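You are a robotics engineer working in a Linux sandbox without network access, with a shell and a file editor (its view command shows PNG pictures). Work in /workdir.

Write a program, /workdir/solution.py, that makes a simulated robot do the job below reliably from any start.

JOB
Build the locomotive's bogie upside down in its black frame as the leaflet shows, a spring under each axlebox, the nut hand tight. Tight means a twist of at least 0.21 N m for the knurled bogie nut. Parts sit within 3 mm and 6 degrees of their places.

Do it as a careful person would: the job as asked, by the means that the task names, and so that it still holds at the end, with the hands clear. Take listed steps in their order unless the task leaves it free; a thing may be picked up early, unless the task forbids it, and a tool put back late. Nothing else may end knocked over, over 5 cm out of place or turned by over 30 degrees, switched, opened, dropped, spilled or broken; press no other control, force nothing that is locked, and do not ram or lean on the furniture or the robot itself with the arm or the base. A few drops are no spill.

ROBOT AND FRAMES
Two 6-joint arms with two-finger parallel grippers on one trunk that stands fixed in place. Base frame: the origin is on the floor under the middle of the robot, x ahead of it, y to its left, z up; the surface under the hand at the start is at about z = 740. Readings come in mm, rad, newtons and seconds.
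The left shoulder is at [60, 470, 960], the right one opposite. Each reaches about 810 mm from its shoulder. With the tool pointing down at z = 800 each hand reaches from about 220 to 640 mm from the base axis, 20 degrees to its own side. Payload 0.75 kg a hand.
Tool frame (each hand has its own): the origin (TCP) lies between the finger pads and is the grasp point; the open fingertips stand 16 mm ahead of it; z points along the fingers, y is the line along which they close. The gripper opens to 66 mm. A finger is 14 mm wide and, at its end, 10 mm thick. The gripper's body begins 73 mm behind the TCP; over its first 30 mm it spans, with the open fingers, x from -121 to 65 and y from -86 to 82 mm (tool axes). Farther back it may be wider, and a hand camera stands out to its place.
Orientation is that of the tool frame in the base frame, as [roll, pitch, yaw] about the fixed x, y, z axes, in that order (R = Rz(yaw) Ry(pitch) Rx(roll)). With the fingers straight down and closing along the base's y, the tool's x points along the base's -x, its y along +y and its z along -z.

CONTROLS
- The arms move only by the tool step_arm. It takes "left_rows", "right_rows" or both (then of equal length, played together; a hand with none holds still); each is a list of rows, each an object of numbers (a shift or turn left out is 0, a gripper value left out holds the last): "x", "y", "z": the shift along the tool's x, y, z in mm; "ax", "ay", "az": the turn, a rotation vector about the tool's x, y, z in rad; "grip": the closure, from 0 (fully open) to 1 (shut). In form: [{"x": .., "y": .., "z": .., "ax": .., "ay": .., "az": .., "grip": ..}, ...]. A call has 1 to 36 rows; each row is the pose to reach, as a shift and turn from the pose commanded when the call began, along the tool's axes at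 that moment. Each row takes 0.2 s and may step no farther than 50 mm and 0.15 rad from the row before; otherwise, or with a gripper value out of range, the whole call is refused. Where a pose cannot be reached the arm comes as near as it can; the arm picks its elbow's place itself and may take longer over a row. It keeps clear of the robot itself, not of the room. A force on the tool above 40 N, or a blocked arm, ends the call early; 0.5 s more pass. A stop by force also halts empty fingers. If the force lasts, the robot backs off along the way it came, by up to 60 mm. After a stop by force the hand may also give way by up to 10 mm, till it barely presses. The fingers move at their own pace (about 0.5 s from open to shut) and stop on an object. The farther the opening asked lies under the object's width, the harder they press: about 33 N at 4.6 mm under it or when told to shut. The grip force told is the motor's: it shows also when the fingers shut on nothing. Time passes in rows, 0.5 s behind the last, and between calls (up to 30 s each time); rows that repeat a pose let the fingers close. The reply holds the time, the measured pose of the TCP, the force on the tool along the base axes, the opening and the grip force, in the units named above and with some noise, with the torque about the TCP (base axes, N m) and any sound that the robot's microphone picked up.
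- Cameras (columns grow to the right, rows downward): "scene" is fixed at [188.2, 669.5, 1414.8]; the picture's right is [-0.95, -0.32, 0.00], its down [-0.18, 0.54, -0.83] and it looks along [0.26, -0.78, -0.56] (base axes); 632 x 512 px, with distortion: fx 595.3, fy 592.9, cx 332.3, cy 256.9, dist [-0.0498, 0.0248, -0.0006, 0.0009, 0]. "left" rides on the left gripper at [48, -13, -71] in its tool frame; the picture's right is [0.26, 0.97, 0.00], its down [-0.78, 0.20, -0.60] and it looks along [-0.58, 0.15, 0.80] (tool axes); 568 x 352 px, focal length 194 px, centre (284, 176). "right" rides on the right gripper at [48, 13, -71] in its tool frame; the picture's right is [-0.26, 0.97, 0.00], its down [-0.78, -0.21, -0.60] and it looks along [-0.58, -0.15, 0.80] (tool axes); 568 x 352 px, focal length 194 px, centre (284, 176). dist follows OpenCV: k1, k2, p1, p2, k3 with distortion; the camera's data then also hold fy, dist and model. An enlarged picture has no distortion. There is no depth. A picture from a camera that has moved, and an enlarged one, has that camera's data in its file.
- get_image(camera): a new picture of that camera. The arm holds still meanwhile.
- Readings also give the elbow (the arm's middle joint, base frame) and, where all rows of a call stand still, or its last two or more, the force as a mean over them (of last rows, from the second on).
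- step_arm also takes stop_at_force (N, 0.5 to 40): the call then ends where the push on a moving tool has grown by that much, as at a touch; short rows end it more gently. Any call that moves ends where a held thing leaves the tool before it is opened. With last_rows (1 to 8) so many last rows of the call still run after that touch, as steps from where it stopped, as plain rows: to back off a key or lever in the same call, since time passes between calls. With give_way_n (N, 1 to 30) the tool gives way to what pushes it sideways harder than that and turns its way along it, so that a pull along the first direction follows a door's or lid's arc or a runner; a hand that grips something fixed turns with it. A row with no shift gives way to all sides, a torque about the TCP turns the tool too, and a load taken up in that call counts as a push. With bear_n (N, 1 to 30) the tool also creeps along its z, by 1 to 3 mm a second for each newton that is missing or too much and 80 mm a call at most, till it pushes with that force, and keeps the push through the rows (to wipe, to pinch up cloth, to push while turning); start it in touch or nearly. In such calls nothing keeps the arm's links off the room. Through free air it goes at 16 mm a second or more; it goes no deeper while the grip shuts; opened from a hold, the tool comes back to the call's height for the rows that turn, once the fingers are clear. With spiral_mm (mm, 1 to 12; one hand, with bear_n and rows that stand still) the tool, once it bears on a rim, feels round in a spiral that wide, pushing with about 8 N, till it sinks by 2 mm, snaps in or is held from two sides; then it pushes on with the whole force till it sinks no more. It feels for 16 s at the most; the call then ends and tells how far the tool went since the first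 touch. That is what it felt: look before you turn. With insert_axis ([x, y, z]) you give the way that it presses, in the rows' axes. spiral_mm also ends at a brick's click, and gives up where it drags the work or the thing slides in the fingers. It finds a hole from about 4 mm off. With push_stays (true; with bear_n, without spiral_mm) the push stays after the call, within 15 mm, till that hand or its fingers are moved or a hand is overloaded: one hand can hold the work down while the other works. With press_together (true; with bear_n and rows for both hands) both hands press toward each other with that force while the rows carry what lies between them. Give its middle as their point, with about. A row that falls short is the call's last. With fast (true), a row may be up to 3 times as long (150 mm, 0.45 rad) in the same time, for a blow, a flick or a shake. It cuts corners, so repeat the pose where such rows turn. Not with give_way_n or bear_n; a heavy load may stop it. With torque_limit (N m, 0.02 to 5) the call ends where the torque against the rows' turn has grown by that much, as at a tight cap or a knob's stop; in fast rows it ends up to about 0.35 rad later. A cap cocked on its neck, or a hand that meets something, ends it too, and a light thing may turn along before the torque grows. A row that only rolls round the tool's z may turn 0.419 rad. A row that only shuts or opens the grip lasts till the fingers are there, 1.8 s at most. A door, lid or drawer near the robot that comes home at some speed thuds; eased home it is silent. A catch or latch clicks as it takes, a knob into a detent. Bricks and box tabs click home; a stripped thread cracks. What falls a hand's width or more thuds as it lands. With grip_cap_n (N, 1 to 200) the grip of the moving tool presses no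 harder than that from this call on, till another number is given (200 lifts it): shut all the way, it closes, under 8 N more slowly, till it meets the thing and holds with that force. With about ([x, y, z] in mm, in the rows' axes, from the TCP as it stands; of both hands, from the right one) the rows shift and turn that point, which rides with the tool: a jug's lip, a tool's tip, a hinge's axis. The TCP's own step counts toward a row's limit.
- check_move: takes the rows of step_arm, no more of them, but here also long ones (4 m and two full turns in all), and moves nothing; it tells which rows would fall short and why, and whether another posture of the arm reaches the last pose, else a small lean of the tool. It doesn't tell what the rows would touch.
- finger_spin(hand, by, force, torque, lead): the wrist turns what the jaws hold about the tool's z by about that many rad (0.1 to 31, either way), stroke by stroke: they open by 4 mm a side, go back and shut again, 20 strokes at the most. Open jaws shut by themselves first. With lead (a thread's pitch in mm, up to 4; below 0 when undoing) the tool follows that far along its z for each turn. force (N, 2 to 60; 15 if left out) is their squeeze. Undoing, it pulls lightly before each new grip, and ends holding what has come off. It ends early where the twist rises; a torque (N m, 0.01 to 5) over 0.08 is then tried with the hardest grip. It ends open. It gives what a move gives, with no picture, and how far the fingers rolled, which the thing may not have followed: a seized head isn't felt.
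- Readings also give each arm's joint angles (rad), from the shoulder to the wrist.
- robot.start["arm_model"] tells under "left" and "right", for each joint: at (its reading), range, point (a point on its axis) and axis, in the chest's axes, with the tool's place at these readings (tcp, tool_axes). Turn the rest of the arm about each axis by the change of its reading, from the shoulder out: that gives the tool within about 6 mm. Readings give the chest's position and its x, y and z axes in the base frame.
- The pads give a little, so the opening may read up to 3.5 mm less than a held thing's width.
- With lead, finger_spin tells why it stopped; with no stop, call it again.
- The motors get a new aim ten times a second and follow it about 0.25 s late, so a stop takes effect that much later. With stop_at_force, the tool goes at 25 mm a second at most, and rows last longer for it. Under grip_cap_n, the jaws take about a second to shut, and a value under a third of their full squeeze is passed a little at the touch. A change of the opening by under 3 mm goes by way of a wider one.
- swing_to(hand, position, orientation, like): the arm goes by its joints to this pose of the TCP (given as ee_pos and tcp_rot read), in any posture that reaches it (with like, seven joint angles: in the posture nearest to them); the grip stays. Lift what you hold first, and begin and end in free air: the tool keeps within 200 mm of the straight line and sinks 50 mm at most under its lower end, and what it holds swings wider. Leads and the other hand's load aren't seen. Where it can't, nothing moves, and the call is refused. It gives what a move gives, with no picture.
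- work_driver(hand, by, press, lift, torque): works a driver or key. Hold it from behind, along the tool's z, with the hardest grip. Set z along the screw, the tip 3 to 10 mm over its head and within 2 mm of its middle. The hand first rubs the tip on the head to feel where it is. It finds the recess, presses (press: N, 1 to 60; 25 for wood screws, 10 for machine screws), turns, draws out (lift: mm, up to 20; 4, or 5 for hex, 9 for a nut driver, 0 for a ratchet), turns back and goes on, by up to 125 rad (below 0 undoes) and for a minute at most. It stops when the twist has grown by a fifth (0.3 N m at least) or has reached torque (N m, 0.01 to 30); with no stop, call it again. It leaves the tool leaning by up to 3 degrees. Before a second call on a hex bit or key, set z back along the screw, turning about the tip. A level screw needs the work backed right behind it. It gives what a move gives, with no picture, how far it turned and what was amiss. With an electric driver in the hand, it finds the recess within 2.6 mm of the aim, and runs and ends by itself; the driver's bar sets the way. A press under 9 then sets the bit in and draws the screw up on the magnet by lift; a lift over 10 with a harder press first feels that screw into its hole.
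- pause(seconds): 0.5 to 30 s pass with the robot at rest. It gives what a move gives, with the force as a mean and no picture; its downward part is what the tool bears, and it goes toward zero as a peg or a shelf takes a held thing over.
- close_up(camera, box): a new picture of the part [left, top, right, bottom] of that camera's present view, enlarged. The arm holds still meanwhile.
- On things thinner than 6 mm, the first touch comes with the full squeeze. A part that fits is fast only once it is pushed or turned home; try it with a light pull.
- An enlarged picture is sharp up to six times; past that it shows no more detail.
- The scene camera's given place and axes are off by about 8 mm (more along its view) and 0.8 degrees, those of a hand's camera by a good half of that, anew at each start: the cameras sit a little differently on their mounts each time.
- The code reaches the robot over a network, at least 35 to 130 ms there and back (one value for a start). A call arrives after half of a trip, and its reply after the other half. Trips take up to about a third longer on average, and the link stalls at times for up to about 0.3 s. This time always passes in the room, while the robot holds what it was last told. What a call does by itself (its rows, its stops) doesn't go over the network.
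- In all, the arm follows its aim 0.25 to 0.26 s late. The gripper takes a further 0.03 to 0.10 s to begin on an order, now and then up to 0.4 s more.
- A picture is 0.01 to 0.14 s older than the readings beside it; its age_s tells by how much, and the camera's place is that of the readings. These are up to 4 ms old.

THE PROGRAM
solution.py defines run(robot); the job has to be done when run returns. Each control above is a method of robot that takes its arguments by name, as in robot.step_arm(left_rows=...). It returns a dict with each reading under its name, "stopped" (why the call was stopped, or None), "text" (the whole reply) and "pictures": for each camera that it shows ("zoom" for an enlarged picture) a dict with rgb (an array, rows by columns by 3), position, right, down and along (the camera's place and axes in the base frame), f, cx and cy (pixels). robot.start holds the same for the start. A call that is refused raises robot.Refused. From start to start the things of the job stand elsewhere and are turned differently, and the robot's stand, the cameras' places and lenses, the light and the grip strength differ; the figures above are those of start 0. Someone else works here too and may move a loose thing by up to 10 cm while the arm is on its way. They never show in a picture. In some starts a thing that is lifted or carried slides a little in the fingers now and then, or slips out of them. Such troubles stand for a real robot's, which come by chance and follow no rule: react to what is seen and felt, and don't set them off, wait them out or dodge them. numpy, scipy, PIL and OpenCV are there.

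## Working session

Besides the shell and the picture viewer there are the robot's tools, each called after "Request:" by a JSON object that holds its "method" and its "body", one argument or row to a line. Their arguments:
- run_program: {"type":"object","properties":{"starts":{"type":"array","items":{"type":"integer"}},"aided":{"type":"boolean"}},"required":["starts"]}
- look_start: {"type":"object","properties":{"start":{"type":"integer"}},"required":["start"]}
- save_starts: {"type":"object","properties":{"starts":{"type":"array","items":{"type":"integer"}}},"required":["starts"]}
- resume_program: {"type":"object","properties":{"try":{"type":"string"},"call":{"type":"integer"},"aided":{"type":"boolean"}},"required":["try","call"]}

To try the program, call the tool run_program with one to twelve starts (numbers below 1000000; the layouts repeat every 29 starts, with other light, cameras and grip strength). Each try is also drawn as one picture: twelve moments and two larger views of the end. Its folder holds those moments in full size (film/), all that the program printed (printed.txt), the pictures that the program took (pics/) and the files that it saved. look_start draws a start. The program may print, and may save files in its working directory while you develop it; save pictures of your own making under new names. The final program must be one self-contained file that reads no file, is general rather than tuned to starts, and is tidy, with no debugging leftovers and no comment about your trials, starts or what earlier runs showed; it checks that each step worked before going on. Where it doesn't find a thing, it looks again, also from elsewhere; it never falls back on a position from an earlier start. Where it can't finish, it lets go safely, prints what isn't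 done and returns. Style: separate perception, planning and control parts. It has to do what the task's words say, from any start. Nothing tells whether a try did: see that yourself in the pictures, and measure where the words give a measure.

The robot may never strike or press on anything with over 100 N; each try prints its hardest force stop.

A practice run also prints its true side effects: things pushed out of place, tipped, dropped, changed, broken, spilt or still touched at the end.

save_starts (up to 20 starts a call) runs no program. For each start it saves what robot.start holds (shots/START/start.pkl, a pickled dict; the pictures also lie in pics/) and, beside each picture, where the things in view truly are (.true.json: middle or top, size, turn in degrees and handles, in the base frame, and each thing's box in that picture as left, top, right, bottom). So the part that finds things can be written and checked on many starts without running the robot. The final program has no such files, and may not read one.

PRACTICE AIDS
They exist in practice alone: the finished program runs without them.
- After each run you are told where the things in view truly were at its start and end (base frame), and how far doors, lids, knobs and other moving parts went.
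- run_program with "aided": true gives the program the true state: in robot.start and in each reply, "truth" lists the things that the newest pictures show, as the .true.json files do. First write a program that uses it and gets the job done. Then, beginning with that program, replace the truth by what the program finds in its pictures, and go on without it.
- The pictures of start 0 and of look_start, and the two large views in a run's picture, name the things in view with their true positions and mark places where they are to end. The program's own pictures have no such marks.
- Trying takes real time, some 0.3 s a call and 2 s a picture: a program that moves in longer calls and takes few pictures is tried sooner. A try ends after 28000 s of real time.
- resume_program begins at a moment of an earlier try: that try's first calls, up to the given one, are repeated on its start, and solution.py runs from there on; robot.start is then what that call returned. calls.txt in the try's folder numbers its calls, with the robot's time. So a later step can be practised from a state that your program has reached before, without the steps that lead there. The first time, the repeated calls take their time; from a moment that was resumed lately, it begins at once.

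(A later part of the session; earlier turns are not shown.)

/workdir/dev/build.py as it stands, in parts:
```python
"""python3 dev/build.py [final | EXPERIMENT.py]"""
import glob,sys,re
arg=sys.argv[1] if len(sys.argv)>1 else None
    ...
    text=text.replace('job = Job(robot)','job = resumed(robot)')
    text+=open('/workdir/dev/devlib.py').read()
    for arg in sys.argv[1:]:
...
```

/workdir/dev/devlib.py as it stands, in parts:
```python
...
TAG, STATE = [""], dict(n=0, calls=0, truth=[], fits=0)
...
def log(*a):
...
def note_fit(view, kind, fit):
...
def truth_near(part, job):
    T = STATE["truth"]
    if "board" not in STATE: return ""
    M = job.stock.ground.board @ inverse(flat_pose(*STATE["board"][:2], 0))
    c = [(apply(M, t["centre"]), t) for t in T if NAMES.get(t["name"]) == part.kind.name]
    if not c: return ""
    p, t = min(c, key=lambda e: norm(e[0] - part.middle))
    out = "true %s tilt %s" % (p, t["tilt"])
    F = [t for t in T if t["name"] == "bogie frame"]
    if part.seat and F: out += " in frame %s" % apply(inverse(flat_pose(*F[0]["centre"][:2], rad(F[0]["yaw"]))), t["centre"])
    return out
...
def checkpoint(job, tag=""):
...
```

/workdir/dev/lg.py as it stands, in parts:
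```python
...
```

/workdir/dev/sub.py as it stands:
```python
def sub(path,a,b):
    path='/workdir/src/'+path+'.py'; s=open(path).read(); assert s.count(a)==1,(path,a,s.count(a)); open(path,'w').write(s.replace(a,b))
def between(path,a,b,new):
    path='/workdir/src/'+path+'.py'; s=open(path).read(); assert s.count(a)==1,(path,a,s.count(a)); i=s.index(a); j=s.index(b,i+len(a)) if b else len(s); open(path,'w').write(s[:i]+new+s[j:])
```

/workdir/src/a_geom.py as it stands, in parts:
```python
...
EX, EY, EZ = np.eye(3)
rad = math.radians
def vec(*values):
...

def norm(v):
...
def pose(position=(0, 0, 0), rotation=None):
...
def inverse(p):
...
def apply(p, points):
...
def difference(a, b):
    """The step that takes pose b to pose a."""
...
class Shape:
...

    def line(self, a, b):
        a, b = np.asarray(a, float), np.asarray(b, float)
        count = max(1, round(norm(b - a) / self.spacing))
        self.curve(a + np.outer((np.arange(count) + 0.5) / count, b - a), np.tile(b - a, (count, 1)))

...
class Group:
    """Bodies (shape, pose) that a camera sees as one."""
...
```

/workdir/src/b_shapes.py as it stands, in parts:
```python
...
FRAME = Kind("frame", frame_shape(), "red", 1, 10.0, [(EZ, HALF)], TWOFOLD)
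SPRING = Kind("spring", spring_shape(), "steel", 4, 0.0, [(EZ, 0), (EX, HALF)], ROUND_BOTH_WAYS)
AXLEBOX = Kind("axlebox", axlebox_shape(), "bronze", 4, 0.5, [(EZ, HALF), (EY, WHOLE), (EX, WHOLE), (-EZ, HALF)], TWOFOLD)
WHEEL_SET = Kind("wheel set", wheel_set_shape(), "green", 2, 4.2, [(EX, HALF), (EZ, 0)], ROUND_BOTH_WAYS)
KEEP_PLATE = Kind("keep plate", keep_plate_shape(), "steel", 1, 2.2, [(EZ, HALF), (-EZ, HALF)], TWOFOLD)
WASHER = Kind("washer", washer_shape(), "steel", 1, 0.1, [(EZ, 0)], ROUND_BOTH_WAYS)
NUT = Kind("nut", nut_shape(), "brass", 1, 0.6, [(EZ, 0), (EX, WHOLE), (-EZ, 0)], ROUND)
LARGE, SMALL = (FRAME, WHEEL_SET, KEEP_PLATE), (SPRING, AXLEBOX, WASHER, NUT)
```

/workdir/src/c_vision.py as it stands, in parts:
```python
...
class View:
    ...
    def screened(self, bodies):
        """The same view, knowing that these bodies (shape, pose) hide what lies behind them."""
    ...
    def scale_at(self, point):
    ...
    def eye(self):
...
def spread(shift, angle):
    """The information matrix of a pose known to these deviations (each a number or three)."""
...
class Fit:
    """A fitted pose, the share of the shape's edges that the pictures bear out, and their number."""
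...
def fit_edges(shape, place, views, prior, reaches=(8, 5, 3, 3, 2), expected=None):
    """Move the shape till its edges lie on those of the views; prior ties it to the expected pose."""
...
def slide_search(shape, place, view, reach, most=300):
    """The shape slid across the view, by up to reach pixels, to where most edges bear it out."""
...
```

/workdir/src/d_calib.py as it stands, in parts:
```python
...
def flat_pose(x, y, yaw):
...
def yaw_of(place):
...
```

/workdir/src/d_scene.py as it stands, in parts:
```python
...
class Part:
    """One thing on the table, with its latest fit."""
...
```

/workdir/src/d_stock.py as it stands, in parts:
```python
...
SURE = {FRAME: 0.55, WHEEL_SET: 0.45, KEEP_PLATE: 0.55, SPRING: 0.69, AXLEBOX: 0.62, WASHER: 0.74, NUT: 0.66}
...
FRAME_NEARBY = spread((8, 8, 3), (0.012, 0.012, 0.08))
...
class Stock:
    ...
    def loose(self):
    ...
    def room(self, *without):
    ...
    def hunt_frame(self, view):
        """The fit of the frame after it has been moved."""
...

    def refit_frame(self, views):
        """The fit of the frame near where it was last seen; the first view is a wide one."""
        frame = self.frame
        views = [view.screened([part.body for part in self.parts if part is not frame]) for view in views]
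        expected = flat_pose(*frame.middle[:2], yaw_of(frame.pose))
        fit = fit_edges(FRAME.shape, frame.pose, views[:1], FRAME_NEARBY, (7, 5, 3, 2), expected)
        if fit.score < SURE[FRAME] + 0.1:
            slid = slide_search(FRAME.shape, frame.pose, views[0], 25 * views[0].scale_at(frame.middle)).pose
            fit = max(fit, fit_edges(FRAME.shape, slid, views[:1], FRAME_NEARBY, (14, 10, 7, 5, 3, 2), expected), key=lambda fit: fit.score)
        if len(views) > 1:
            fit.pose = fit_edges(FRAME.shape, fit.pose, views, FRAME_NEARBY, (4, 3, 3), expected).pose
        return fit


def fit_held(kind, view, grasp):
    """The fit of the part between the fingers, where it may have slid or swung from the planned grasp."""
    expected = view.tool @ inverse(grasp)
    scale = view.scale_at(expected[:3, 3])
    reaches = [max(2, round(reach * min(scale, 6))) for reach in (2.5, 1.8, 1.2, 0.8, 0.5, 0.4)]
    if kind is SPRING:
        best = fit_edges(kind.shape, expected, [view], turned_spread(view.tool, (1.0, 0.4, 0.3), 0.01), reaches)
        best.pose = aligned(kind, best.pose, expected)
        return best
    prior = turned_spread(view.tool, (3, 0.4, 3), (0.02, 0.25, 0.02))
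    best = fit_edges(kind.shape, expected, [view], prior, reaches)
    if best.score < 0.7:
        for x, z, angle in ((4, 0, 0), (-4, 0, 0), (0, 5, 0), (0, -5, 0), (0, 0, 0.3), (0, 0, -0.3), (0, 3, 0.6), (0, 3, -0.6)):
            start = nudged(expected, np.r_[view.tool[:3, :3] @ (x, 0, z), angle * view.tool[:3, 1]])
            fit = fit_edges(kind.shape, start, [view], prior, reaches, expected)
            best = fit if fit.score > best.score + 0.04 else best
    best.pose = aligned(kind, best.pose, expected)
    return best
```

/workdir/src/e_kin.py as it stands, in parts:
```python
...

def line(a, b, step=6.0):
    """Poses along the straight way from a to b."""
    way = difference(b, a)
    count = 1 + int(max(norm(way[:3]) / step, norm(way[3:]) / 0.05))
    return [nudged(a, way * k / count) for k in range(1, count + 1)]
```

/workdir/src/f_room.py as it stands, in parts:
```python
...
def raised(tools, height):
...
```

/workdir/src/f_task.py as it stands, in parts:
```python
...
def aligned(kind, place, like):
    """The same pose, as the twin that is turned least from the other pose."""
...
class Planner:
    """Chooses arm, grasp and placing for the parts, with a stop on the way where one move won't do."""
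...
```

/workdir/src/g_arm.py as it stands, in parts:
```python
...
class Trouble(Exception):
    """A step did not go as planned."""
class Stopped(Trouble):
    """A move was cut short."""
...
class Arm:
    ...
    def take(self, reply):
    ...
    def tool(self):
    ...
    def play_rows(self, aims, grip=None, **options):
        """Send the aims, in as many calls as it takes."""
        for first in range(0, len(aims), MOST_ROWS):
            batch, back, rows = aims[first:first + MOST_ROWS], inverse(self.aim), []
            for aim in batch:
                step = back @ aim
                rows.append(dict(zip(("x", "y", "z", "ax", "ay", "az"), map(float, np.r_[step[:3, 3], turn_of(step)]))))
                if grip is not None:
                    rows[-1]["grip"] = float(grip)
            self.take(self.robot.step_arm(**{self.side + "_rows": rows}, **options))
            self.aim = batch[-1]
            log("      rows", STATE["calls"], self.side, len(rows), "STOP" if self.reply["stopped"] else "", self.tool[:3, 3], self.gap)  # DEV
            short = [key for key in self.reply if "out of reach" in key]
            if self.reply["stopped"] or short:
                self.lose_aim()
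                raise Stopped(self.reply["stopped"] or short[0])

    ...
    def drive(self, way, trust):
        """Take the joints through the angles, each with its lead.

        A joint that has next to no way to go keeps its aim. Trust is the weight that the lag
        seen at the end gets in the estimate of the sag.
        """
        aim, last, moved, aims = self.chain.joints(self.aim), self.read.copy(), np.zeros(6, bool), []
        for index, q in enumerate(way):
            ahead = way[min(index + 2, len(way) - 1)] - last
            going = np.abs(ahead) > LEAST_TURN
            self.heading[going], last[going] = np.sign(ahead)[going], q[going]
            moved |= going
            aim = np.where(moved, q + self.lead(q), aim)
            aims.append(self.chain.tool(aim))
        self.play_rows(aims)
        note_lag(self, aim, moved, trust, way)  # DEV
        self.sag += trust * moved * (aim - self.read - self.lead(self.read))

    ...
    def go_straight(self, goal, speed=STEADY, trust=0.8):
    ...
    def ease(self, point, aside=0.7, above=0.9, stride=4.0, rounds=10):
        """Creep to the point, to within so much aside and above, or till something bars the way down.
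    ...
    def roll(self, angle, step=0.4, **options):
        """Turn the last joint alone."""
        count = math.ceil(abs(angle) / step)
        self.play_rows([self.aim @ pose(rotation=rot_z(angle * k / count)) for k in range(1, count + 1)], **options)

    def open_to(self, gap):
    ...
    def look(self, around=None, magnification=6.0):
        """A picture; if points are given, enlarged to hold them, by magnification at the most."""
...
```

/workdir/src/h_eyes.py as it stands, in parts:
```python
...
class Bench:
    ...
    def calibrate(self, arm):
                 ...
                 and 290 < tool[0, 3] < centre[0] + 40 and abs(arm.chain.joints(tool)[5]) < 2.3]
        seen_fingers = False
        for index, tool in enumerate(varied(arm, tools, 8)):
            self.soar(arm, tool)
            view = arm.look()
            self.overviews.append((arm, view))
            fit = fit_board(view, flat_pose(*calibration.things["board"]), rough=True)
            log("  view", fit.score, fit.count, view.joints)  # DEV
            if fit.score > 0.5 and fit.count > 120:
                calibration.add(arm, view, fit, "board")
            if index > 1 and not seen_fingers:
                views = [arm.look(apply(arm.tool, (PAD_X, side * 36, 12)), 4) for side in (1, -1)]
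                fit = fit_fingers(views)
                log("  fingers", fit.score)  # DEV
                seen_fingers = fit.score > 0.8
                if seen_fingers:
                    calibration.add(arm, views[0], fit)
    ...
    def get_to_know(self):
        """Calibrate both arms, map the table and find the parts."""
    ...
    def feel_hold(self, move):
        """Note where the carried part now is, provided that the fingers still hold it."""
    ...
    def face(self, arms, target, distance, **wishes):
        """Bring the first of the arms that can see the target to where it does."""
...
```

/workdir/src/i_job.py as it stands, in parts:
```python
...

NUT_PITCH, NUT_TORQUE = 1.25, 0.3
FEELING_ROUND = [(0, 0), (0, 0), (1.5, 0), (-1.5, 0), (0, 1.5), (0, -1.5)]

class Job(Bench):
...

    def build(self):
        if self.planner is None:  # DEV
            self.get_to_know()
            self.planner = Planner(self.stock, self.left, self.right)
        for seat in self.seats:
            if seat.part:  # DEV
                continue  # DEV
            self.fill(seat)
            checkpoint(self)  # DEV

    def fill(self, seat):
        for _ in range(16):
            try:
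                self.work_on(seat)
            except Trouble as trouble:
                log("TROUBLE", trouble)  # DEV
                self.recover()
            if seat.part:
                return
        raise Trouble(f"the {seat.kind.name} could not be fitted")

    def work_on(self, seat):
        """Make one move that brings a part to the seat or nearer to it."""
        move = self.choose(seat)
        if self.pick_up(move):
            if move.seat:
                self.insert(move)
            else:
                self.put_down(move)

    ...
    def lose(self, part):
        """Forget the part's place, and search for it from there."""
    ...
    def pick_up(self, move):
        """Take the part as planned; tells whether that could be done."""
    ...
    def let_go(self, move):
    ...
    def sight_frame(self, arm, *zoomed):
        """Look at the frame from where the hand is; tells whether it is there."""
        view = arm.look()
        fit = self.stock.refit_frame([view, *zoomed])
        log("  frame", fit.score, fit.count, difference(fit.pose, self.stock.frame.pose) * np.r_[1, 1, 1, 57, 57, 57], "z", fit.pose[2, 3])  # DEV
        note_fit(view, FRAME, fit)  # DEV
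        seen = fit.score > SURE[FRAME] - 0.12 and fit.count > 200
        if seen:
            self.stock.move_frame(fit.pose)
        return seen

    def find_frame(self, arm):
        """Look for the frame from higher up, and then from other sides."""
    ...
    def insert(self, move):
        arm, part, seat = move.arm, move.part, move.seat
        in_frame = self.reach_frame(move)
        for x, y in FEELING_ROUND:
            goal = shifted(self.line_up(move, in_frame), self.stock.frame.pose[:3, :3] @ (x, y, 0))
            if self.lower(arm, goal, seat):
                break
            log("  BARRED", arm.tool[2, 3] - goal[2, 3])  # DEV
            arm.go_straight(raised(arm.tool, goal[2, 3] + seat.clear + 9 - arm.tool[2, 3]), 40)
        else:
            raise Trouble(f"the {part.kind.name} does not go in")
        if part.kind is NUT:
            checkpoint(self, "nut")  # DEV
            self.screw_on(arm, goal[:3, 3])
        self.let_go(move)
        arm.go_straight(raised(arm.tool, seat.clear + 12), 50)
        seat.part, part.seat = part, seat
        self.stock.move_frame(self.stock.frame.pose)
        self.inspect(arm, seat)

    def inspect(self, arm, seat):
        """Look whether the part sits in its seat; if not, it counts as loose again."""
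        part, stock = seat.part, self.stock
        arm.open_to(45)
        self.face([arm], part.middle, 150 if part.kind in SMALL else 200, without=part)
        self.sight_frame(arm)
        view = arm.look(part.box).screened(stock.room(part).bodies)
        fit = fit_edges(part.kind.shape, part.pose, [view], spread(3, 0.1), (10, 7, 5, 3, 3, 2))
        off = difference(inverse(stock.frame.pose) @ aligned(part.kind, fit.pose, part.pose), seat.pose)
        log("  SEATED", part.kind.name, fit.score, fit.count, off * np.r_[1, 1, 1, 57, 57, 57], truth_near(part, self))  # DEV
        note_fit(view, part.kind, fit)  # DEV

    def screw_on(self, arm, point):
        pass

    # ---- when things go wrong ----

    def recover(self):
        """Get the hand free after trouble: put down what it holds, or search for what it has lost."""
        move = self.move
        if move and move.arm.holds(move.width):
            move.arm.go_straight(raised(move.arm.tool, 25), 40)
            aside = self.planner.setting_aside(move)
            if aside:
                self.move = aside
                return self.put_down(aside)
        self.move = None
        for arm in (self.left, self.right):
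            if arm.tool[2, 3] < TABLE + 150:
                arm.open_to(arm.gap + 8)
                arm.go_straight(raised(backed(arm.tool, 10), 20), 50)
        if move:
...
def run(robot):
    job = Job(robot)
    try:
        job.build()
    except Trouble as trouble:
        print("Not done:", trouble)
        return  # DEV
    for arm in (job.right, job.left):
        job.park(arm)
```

```bash
cd /workdir; cat > /tmp/ed.py <<'EOF'
exec(open('dev/sub.py').read())
between('d_stock','    def refit_frame(self','def fit_held','''    def refit_frame(self, views):
        """The fit of the frame near where it was last seen; the first view is a wide one."""
        frame = self.frame
        views = [view.screened([part.body for part in self.loose()]) for view in views]
        riders = [part for part in self.parts if part.seat and part.kind is not SPRING]
        wide = views[0].screened([part.body for part in riders])
        expected = flat_pose(*frame.middle[:2], yaw_of(frame.pose))
        fit = fit_edges(FRAME.shape, frame.pose, [wide], FRAME_NEARBY, (7, 5, 3, 2), expected)
        if fit.score < SURE[FRAME] + 0.1:
            slid = slide_search(FRAME.shape, frame.pose, wide, 25 * wide.scale_at(frame.middle)).pose
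            fit = max(fit, fit_edges(FRAME.shape, slid, [wide], FRAME_NEARBY, (14, 10, 7, 5, 3, 2), expected), key=lambda fit: fit.score)
        whole = Group([(FRAME.shape, np.eye(4))] + [(part.kind.shape, part.seat.pose) for part in riders])
        fit.pose = fit_edges(whole, fit.pose, views, FRAME_NEARBY, (4, 3, 3), expected).pose
        return fit

    def fit_seated(self, part, view):
        """The fit of a part near where it should sit."""
        view = view.screened(self.room(part).bodies)
        fit = fit_edges(part.kind.shape, part.pose, [view], spread(3, 0.1), (10, 7, 5, 3, 3, 2))
        fit.pose = aligned(part.kind, fit.pose, part.pose)
        return fit


''')
sub('g_arm','''        """Turn the last joint alone."""
        count = math.ceil(abs(angle) / step)''','''        """Turn the last joint alone."""
        count = 1 + int(abs(angle) / step)''')
sub('g_arm','''            aims.append(self.chain.tool(aim))
        self.play_rows(aims)''','''            aims += line(aims[-1], self.chain.tool(aim), 48, 0.145)
        self.play_rows(aims[1:])''')
sub('g_arm','''np.zeros(6, bool), []
''','''np.zeros(6, bool), [self.aim]
''')
sub('g_arm','''            self.take(self.robot.step_arm(**{self.side + "_rows": rows}, **options))
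''','''            try:
                self.take(self.robot.step_arm(**{self.side + "_rows": rows}, **options))
            except self.robot.Refused as refusal:
                raise Stopped(f"a move was refused: {refusal}") from None
''')
import re
for f in ('e_kin','f_room'):
    s=open('src/%s.py'%f).read()
    if 'def line(' in s:
        s=s.replace('def line(a, b, step=6.0):','def line(a, b, step=6.0, swing_step=0.05):').replace('norm(way[3:]) / 0.05))','norm(way[3:]) / swing_step))'); open('src/%s.py'%f,'w').write(s)
sub('i_job','''NUT_PITCH, NUT_TORQUE = 1.25, 0.3
''','''STROKE = 2.6
SEATED = {SPRING: 0.4, AXLEBOX: 0.42, WHEEL_SET: 0.45, KEEP_PLATE: 0.55, WASHER: 0.6, NUT: 0.6}
''')
sub('i_job','fit.count > 200','fit.count > 120')
sub('i_job','''            view = arm.look()
            fit = stock.hunt_frame(view)
''','''            view = arm.look()
            fit = stock.refit_frame([view])
            if fit.score < SURE[FRAME]:
                fit = stock.hunt_frame(view)
''')
between('i_job','''        if part.kind is NUT:
            checkpoint''','    # ---- when things go wrong','''        if part.kind is NUT:
            checkpoint(self, "nut")  # DEV
            self.screw_on(move)
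        self.let_go(move)
        arm.go_straight(raised(arm.tool, seat.clear + 12), 50)
        self.inspect(arm, part, seat)

    def inspect(self, arm, part, seat):
        """Look, from three sides if need be, whether the part sits in its seat; if not, it stays loose."""
        stock, eyes, fits = self.stock, [], []
        arm.open_to(45)
        for _ in range(3):
            part.pose = stock.frame.pose @ seat.pose
            self.face([arm], part.middle, 150 if part.kind in SMALL else 200, without=part, shunned=eyes)
            if not self.sight_frame(arm):
                self.find_frame(arm)
                continue
            part.pose = stock.frame.pose @ seat.pose
            view = arm.look(part.box)
            fit = stock.fit_seated(part, view)
            off = difference(fit.pose, part.pose)
            log("  SEATED", part.kind.name, fit.score, fit.count, off * np.r_[1, 1, 1, 57, 57, 57], truth_near(part, self))  # DEV
            note_fit(view, part.kind, fit)  # DEV
            if fit.score > SEATED[part.kind] and norm(off[:2]) < 3 and abs(off[2]) < 3.5 and norm(off[3:]) < rad(6 if part.kind in SMALL else 3.5):
                seat.part, part.seat = part, seat
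                return
            eyes.append(view.eye)
            fits.append(fit)
        log("  UNSEATED")  # DEV
        best = max(fits, key=lambda fit: fit.score, default=None)
        if best and best.score > SEATED[part.kind]:
            part.pose = best.pose
        else:
            self.lose(part)

    def grip_anew(self, move):
        """Open, turn the wrist back, and close on the nut where it now is."""
        arm, nut = move.arm, move.part
        self.feel_hold(move)
        arm.open_to(max(move.release, move.width + 7))
        arm.roll(-STROKE - arm.read[5])
        fit = self.stock.fit_seated(nut, arm.look(nut.box))
        log("  nut", fit.score, fit.pose[:3, 3] - nut.middle, apply(inverse(self.stock.frame.pose), fit.pose[:3, 3]), truth_near(nut, self))  # DEV
        middle = fit.pose[:3, 3] if fit.score > SEATED[NUT] else nut.middle
        arm.ease(middle + norm(move.grasp[:3, 3]) * EZ, aside=0.6, above=1.2)
        arm.open_to(0)

    def screw_on(self, move):
        """Run the nut down with strokes of the wrist, till it has twice withstood a slow, hard twist."""
        arm, stops = move.arm, 0
        twist = float(np.clip(0.0135 * arm.reply[arm.side + "_grip_force"], 0.24, 0.33))
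        move.grasp = pose(move.grasp[2, 3] * EZ, move.grasp[:3, :3])
        for _ in range(24):
            try:
                if stops:
                    arm.roll(1.05, 0.03, torque_limit=twist)
                else:
                    arm.roll(STROKE - arm.read[5], 0.25, torque_limit=0.18)
                stops = 0
            except Stopped as stop:
                stops = stops + 1 if "torque" in str(stop) else 0
            log("  stroke", stops, twist, arm.read[5], arm.reply[arm.side + "_torque"])  # DEV
            if stops == 3:
                return
            self.grip_anew(move)
        raise Trouble("the nut does not get tight")

''')
sub('i_job','''        if self.pick_up(move):
            if move.seat:''','''        if seat.kind not in STATE.setdefault("neg", []) and move.seat:  # DEV
            STATE["neg"].append(seat.kind); ghost = Part(seat.kind, Fit(self.stock.frame.pose @ seat.pose, 0, 0))  # DEV
            self.right.open_to(45); self.face([self.right], ghost.middle, 150 if ghost.kind in SMALL else 200); self.sight_frame(self.right)  # DEV
            ghost.pose = self.stock.frame.pose @ seat.pose; view = self.right.look(ghost.box); fit = self.stock.fit_seated(ghost, view); note_fit(view, ghost.kind, fit)  # DEV
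            log("  EMPTY", ghost.kind.name, fit.score, fit.count, difference(fit.pose, ghost.pose) * np.r_[1, 1, 1, 57, 57, 57])  # DEV
        if self.pick_up(move):
            if move.seat:''')
between('i_job','    def build(self):','    def fill(','''    def build(self):
        self.get_to_know()
        self.planner = Planner(self.stock, self.left, self.right)
        self.assemble()

    def assemble(self):
        for seat in self.seats:
            checkpoint(self)  # DEV
            self.fill(seat)

''')
between('i_job','    def fill(','    def work_on','''    def fill(self, seat):
        for _ in range(12):
            if seat.part:
                return
            try:
                self.work_on(seat)
            except Trouble as trouble:
                log("TROUBLE", trouble)  # DEV
                checkpoint(self, "trouble")  # DEV
                self.recover()
        if not seat.part:
            raise Trouble(f"the {seat.kind.name} could not be fitted")

''')
sub('i_job','''        job.build()
''','''        if job.planner: job.assemble(); raise Trouble("(resumed to the end)")  # DEV
        job.build()
''')
sub('i_job','''        print("Not done:", trouble)
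''','''        print("Not done:", trouble)
        log("END", trouble)  # DEV
''')
s=open('dev/devlib.py').read()
s=s.replace("if part.seat and F:","if F and norm(vec(*t['centre'])[:2] - F[0]['centre'][:2]) < 110:")
open('dev/devlib.py','w').write(s)
EOF
python3 /tmp/ed.py; python3 dev/build.py
```

```text
2664 lines
```

Request:
{"method": "run_program", "body": {
  "starts": [0,1,3,4,6,7],
  "aided": true
}}

```text
start 0: the program ran to its end; ended at 2783 s after 1412 calls; force stops 0; side effects: none; picture: runs/043_start0/film.png
truly, at the start (base frame, mm): bogie frame middle [499.0, -334.0, 779.0], turned -14.0 degrees; bogie spring middle [357.0, 21.0, 757.0], turned 173.0 degrees; bronze axlebox middle [377.0, 73.0, 761.0], turned -30.0 degrees; bogie spring middle [283.0, 34.0, 746.0], turned -90.0 degrees; bronze axlebox middle [509.0, -159.0, 751.0], turned 3.0 degrees; bogie spring middle [385.0, 112.0, 757.0], turned -91.0 degrees; bronze axlebox middle [587.0, 23.0, 751.0], turned -115.0 degrees; bogie spring middle [283.0, 67.0, 746.0], turned -90.0 degrees; bronze axlebox middle [413.0, 204.0, 761.0], turned 25.0 degrees; wheel set middle [515.0, 220.0, 783.0], turned 138.0 degrees; wheel set middle [495.0, 64.0, 791.0], turned -90.0 degrees; keep plate middle [475.0, -50.0, 764.0], turned 0.0 degrees; thick washer middle [337.0, -45.0, 760.0], turned -90.0 degrees; knurled bogie nut middle [322.0, -259.0, 749.0], turned 37.0 degrees; bogie parts board middle [437.0, 44.0, 766.0], turned -90.0 degrees; whistle disc middle [459.0, 343.0, 758.0], turned -90.0 degrees
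truly, at the end (base frame, mm): bogie frame middle [498.0, -336.0, 779.0], turned -13.0 degrees; bogie spring middle [434.0, -352.0, 761.0], turned 100.0 degrees; bronze axlebox middle [377.0, 73.0, 761.0], turned -30.0 degrees; bogie spring middle [283.0, 34.0, 746.0], turned -90.0 degrees; bronze axlebox middle [509.0, -159.0, 751.0], turned 3.0 degrees; bogie spring middle [446.0, -294.0, 761.0], turned 92.0 degrees; bronze axlebox middle [587.0, 23.0, 751.0], turned -115.0 degrees; bogie spring middle [283.0, 67.0, 746.0], turned -90.0 degrees; bronze axlebox middle [413.0, 204.0, 761.0], turned 25.0 degrees; wheel set middle [515.0, 220.0, 783.0], turned 138.0 degrees; wheel set middle [495.0, 64.0, 791.0], turned -90.0 degrees; keep plate middle [475.0, -50.0, 764.0], turned 0.0 degrees; thick washer middle [337.0, -45.0, 760.0], turned -90.0 degrees; knurled bogie nut middle [322.0, -259.0, 749.0], turned 37.0 degrees; whistle bowl middle [527.0, 345.0, 799.0], turned -90.0 degrees; whistle disc middle [459.0, 343.0, 758.0], turned -90.0 degrees
Not done: the spring could not be fitted

start 1: the program ran to its end; ended at 2983 s after 1579 calls; force stops 3, the hardest at 40 N; side effects: none; picture: runs/043_start1/film.png
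truly, at the start (base frame, mm): bogie frame middle [538.0, -312.0, 779.0], turned -115.0 degrees; bogie spring middle [619.0, 85.0, 757.0], turned 116.0 degrees; bronze axlebox middle [397.0, 54.0, 761.0], turned -69.0 degrees; bogie spring middle [346.0, 20.0, 747.0], turned -72.0 degrees; bronze axlebox middle [450.0, 248.0, 749.0], turned -171.0 degrees; bogie spring middle [525.0, -142.0, 747.0], turned 34.0 degrees; bronze axlebox middle [333.0, 136.0, 751.0], turned 109.0 degrees; bogie spring middle [579.0, -166.0, 747.0], turned -35.0 degrees; bronze axlebox middle [395.0, 99.0, 761.0], turned -168.0 degrees; wheel set middle [545.0, 170.0, 791.0], turned -90.0 degrees; wheel set middle [545.0, 65.0, 791.0], turned -90.0 degrees; keep plate middle [525.0, -50.0, 764.0], turned 0.0 degrees; thick washer middle [387.0, -45.0, 760.0], turned -90.0 degrees; knurled bogie nut middle [347.0, -176.0, 749.0], turned 84.0 degrees; bogie parts board middle [487.0, 45.0, 766.0], turned -90.0 degrees; whistle disc middle [509.0, 343.0, 758.0], turned -90.0 degrees
truly, at the end (base frame, mm): bogie frame middle [537.0, -309.0, 779.0], turned -115.0 degrees; bronze axlebox middle [536.0, -242.0, 779.0], turned -115.0 degrees; bogie spring middle [536.0, -242.0, 761.0], turned -8.0 degrees; bronze axlebox middle [539.0, -376.0, 779.0], turned 65.0 degrees; bogie spring middle [590.0, -268.0, 761.0], turned 11.0 degrees; bronze axlebox middle [485.0, -350.0, 779.0], turned 65.0 degrees; bogie spring middle [485.0, -350.0, 761.0], turned 1.0 degrees; bronze axlebox middle [590.0, -267.0, 779.0], turned -115.0 degrees; wheel set middle [512.0, -363.0, 784.0], turned 64.0 degrees; wheel set middle [562.0, -254.0, 784.0], turned 65.0 degrees; keep plate middle [537.0,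 -309.0, 796.0], turned -115.0 degrees; thick washer middle [537.0, -309.0, 802.0], turned -126.0 degrees; knurled bogie nut middle [537.0, -309.0, 813.0], turned 38.0 degrees; bogie leaflet middle [779.0, -193.0, 873.0], turned -87.0 degrees; valve bonnet middle [513.0, 465.0, 768.0], turned -90.0 degrees; pivot pin middle [510.0, 530.0, 761.0], turned -90.0 degrees
Not done: the nut could not be fitted

start 3: the program ran to its end; ended at 362 s after 200 calls; force stops 0; side effects: none; picture: runs/043_start3/film.png
truly, at the start (base frame, mm): bogie frame middle [393.0, -369.0, 779.0], turned -94.0 degrees; bogie spring middle [261.0, -135.0, 747.0], turned 82.0 degrees; bronze axlebox middle [407.0, 32.0, 761.0], turned 99.0 degrees; bogie spring middle [279.0, -59.0, 747.0], turned -13.0 degrees; bronze axlebox middle [475.0, -166.0, 761.0], turned -131.0 degrees; bogie spring middle [511.0, -232.0, 747.0], turned 158.0 degrees; bronze axlebox middle [568.0, -198.0, 756.0], turned -121.0 degrees; bronze axlebox middle [290.0, 179.0, 751.0], turned -26.0 degrees; wheel set middle [495.0, 119.0, 791.0], turned -90.0 degrees; wheel set middle [495.0, 14.0, 791.0], turned -90.0 degrees; keep plate middle [475.0, -100.0, 764.0], turned 0.0 degrees; thick washer middle [337.0, -95.0, 760.0], turned -90.0 degrees; knurled bogie nut middle [378.0, -166.0, 759.0], turned 178.0 degrees; bogie parts board middle [437.0, -5.0, 766.0], turned -90.0 degrees; whistle disc middle [459.0, 293.0, 758.0], turned -90.0 degrees; bogie leaflet middle [725.0, -293.0, 873.0], turned -95.0 degrees
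truly, at the end (base frame, mm): bogie frame middle [393.0, -369.0, 779.0], turned -94.0 degrees; bogie spring middle [367.0, -307.0, 761.0], turned 107.0 degrees; bronze axlebox middle [407.0, 32.0, 761.0], turned 99.0 degrees; bogie spring middle [426.0, -311.0, 761.0], turned 58.0 degrees; bronze axlebox middle [475.0, -166.0, 761.0], turned -131.0 degrees; bogie spring middle [359.0, -427.0, 761.0], turned -145.0 degrees; bronze axlebox middle [568.0, -198.0, 756.0], turned -121.0 degrees; bronze axlebox middle [290.0, 179.0, 751.0], turned -26.0 degrees; wheel set middle [495.0, 119.0, 791.0], turned -90.0 degrees; wheel set middle [495.0, 14.0, 791.0], turned -90.0 degrees; keep plate middle [475.0, -100.0, 764.0], turned 0.0 degrees; thick washer middle [337.0, -95.0, 760.0], turned -90.0 degrees; knurled bogie nut middle [378.0, -166.0, 759.0], turned 178.0 degrees; green t-shirt middle [457.0, -659.0, 773.0]; whistle parts board middle [499.0, 465.0, 753.0], turned -90.0 degrees; whistle disc middle [459.0, 293.0, 758.0], turned -90.0 degrees
Not done: the spring could not be fitted

start 4: the program ran to its end; ended at 3534 s after 1864 calls; force stops 0; side effects: none; picture: runs/043_start4/film.png
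truly, at the start (base frame, mm): bogie frame middle [405.0, -324.0, 779.0], turned -48.0 degrees; bogie spring middle [524.0, 31.0, 757.0], turned -3.0 degrees; bronze axlebox middle [392.0, 154.0, 761.0], turned -180.0 degrees; bogie spring middle [477.0, -148.0, 746.0], turned -174.0 degrees; bronze axlebox middle [580.0, 215.0, 758.0], turned -167.0 degrees; bogie spring middle [594.0, 134.0, 747.0], turned -140.0 degrees; bronze axlebox middle [293.0, 90.0, 757.0], turned -176.0 degrees; bronze axlebox middle [414.0, -143.0, 758.0], turned 87.0 degrees; wheel set middle [476.0, 268.0, 779.0], turned 94.0 degrees; wheel set middle [435.0, 113.0, 789.0], turned -90.0 degrees; keep plate middle [475.0, -50.0, 764.0], turned 0.0 degrees; thick washer middle [337.0, -45.0, 760.0], turned -90.0 degrees; knurled bogie nut middle [334.0, -171.0, 749.0], turned -26.0 degrees; bogie parts board middle [437.0, 45.0, 766.0], turned -90.0 degrees; whistle disc middle [459.0, 343.0, 758.0], turned -90.0 degrees; whistle bowl middle [527.0, 346.0, 799.0], turned -90.0 degrees
truly, at the end (base frame, mm): bogie frame middle [405.0, -324.0, 779.0], turned -48.0 degrees; bogie spring middle [387.0, -259.0, 761.0], turned 38.0 degrees; bronze axlebox middle [392.0, 154.0, 761.0], turned -180.0 degrees; bogie spring middle [477.0, -148.0, 746.0], turned -174.0 degrees; bogie spring middle [424.0, -389.0, 761.0], turned 115.0 degrees; bronze axlebox middle [292.0, 89.0, 757.0], turned -178.0 degrees; bogie spring middle [342.0, -300.0, 761.0], turned 176.0 degrees; bronze axlebox middle [414.0, -144.0, 757.0], turned 90.0 degrees; wheel set middle [477.0, 266.0, 779.0], turned 94.0 degrees; wheel set middle [435.0, 113.0, 789.0], turned -90.0 degrees; keep plate middle [475.0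, -50.0, 764.0], turned 0.0 degrees; thick washer middle [337.0, -45.0, 760.0], turned -90.0 degrees; knurled bogie nut middle [334.0, -171.0, 749.0], turned -26.0 degrees; whistle bell middle [533.0, 415.0, 773.0], turned -90.0 degrees; bogie parts board middle [437.0, 45.0, 766.0], turned -90.0 degrees; valve bonnet middle [463.0, 465.0, 768.0], turned -90.0 degrees
Not done: the spring could not be fitted

start 6: the program ran to its end; ended at 1247 s after 726 calls; force stops 0; side effects: none; picture: runs/043_start6/film.png
truly, at the start (base frame, mm): bogie frame middle [366.0, -264.0, 779.0], turned 10.0 degrees; bogie spring middle [287.0, 65.0, 747.0], turned 30.0 degrees; bronze axlebox middle [294.0, 143.0, 758.0], turned -25.0 degrees; bogie spring middle [341.0, 51.0, 757.0], turned -148.0 degrees; bronze axlebox middle [412.0, -165.0, 749.0], turned -152.0 degrees; bogie spring middle [553.0, -188.0, 747.0], turned 8.0 degrees; bronze axlebox middle [396.0, 251.0, 751.0], turned -164.0 degrees; bogie spring middle [382.0, 24.0, 757.0], turned -117.0 degrees; bronze axlebox middle [341.0, -173.0, 751.0], turned 44.0 degrees; wheel set middle [536.0, 194.0, 783.0], turned -172.0 degrees; wheel set middle [495.0, 64.0, 791.0], turned -90.0 degrees; keep plate middle [475.0, -50.0, 764.0], turned 0.0 degrees; thick washer middle [337.0, -45.0, 760.0], turned -90.0 degrees; knurled bogie nut middle [278.0, 21.0, 749.0], turned 79.0 degrees; bogie parts board middle [437.0, 45.0, 766.0], turned -90.0 degrees; whistle disc middle [459.0, 343.0, 758.0], turned -90.0 degrees
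truly, at the end (base frame, mm): bogie frame middle [365.0, -263.0, 779.0], turned 10.0 degrees; bogie spring middle [430.0, -282.0, 761.0], turned 40.0 degrees; bronze axlebox middle [301.0, -244.0, 779.0], turned -170.0 degrees; bogie spring middle [311.0, -303.0, 761.0], turned -49.0 degrees; bronze axlebox middle [426.0, -258.0, 749.0], turned 4.0 degrees; bronze axlebox middle [311.0, -302.0, 779.0], turned -170.0 degrees; bogie spring middle [301.0, -244.0, 761.0], turned -167.0 degrees; bronze axlebox middle [419.0, -223.0, 779.0], turned 10.0 degrees; wheel set middle [306.0, -274.0, 784.0], turned 10.0 degrees; wheel set middle [424.0, -253.0, 782.0], turned 7.0 degrees; keep plate middle [366.0, -263.0, 796.0], turned 10.0 degrees; thick washer middle [366.0, -263.0, 802.0], turned -95.0 degrees; knurled bogie nut middle [365.0, -263.0, 813.0], turned 96.0 degrees; green t-shirt middle [457.0, -609.0, 773.0]; spacer sleeve middle [533.0, 480.0, 771.0], turned -90.0 degrees; whistle parts board middle [499.0, 515.0, 753.0], turned -90.0 degrees

start 7: the program ran to its end; ended at 818 s after 479 calls; force stops 0; side effects: none; picture: runs/043_start7/film.png
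truly, at the start (base frame, mm): bogie frame middle [491.0, -363.0, 779.0], turned -163.0 degrees; bogie spring middle [592.0, 164.0, 757.0], turned 152.0 degrees; bronze axlebox middle [405.0, 247.0, 751.0], turned 104.0 degrees; bogie spring middle [583.0, 235.0, 747.0], turned 51.0 degrees; bronze axlebox middle [341.0, -56.0, 757.0], turned 38.0 degrees; bogie spring middle [358.0, -157.0, 747.0], turned -40.0 degrees; bronze axlebox middle [354.0, 216.0, 761.0], turned -83.0 degrees; bogie spring middle [442.0, 255.0, 747.0], turned -27.0 degrees; bronze axlebox middle [605.0, 60.0, 761.0], turned 91.0 degrees; wheel set middle [501.0, 145.0, 789.0], turned -1.0 degrees; wheel set middle [468.0, -219.0, 779.0], turned 43.0 degrees; keep plate middle [525.0, -50.0, 764.0], turned 0.0 degrees; thick washer middle [387.0, -45.0, 760.0], turned -90.0 degrees; knurled bogie nut middle [316.0, 74.0, 749.0], turned 49.0 degrees; bogie parts board middle [487.0, 45.0, 766.0], turned -90.0 degrees
truly, at the end (base frame, mm): bogie frame middle [490.0, -364.0, 779.0], turned -163.0 degrees; bogie spring middle [423.0, -353.0, 761.0], turned -171.0 degrees; bronze axlebox middle [423.0, -352.0, 779.0], turned -163.0 degrees; bogie spring middle [442.0, -410.0, 761.0], turned 82.0 degrees; bronze axlebox middle [538.0, -318.0, 779.0], turned 17.0 degrees; bogie spring middle [539.0, -317.0, 761.0], turned -83.0 degrees; bronze axlebox middle [556.0, -375.0, 779.0], turned -163.0 degrees; bronze axlebox middle [605.0, 60.0, 761.0], turned 91.0 degrees; wheel set middle [501.0, 145.0, 789.0], turned -1.0 degrees; wheel set middle [468.0, -219.0, 779.0], turned 43.0 degrees; keep plate middle [525.0, -50.0, 764.0], turned 0.0 degrees; thick washer middle [387.0, -45.0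, 760.0], turned -90.0 degrees; knurled bogie nut middle [316.0, 74.0, 749.0], turned 49.0 degrees; green t-shirt middle [507.0, -609.0, 773.0]; valve bonnet middle [513.0, 465.0, 768.0], turned -90.0 degrees; copper washer middle [513.0, 400.0, 759.0], turned -90.0 degrees
Not done: the axlebox could not be fitted
```

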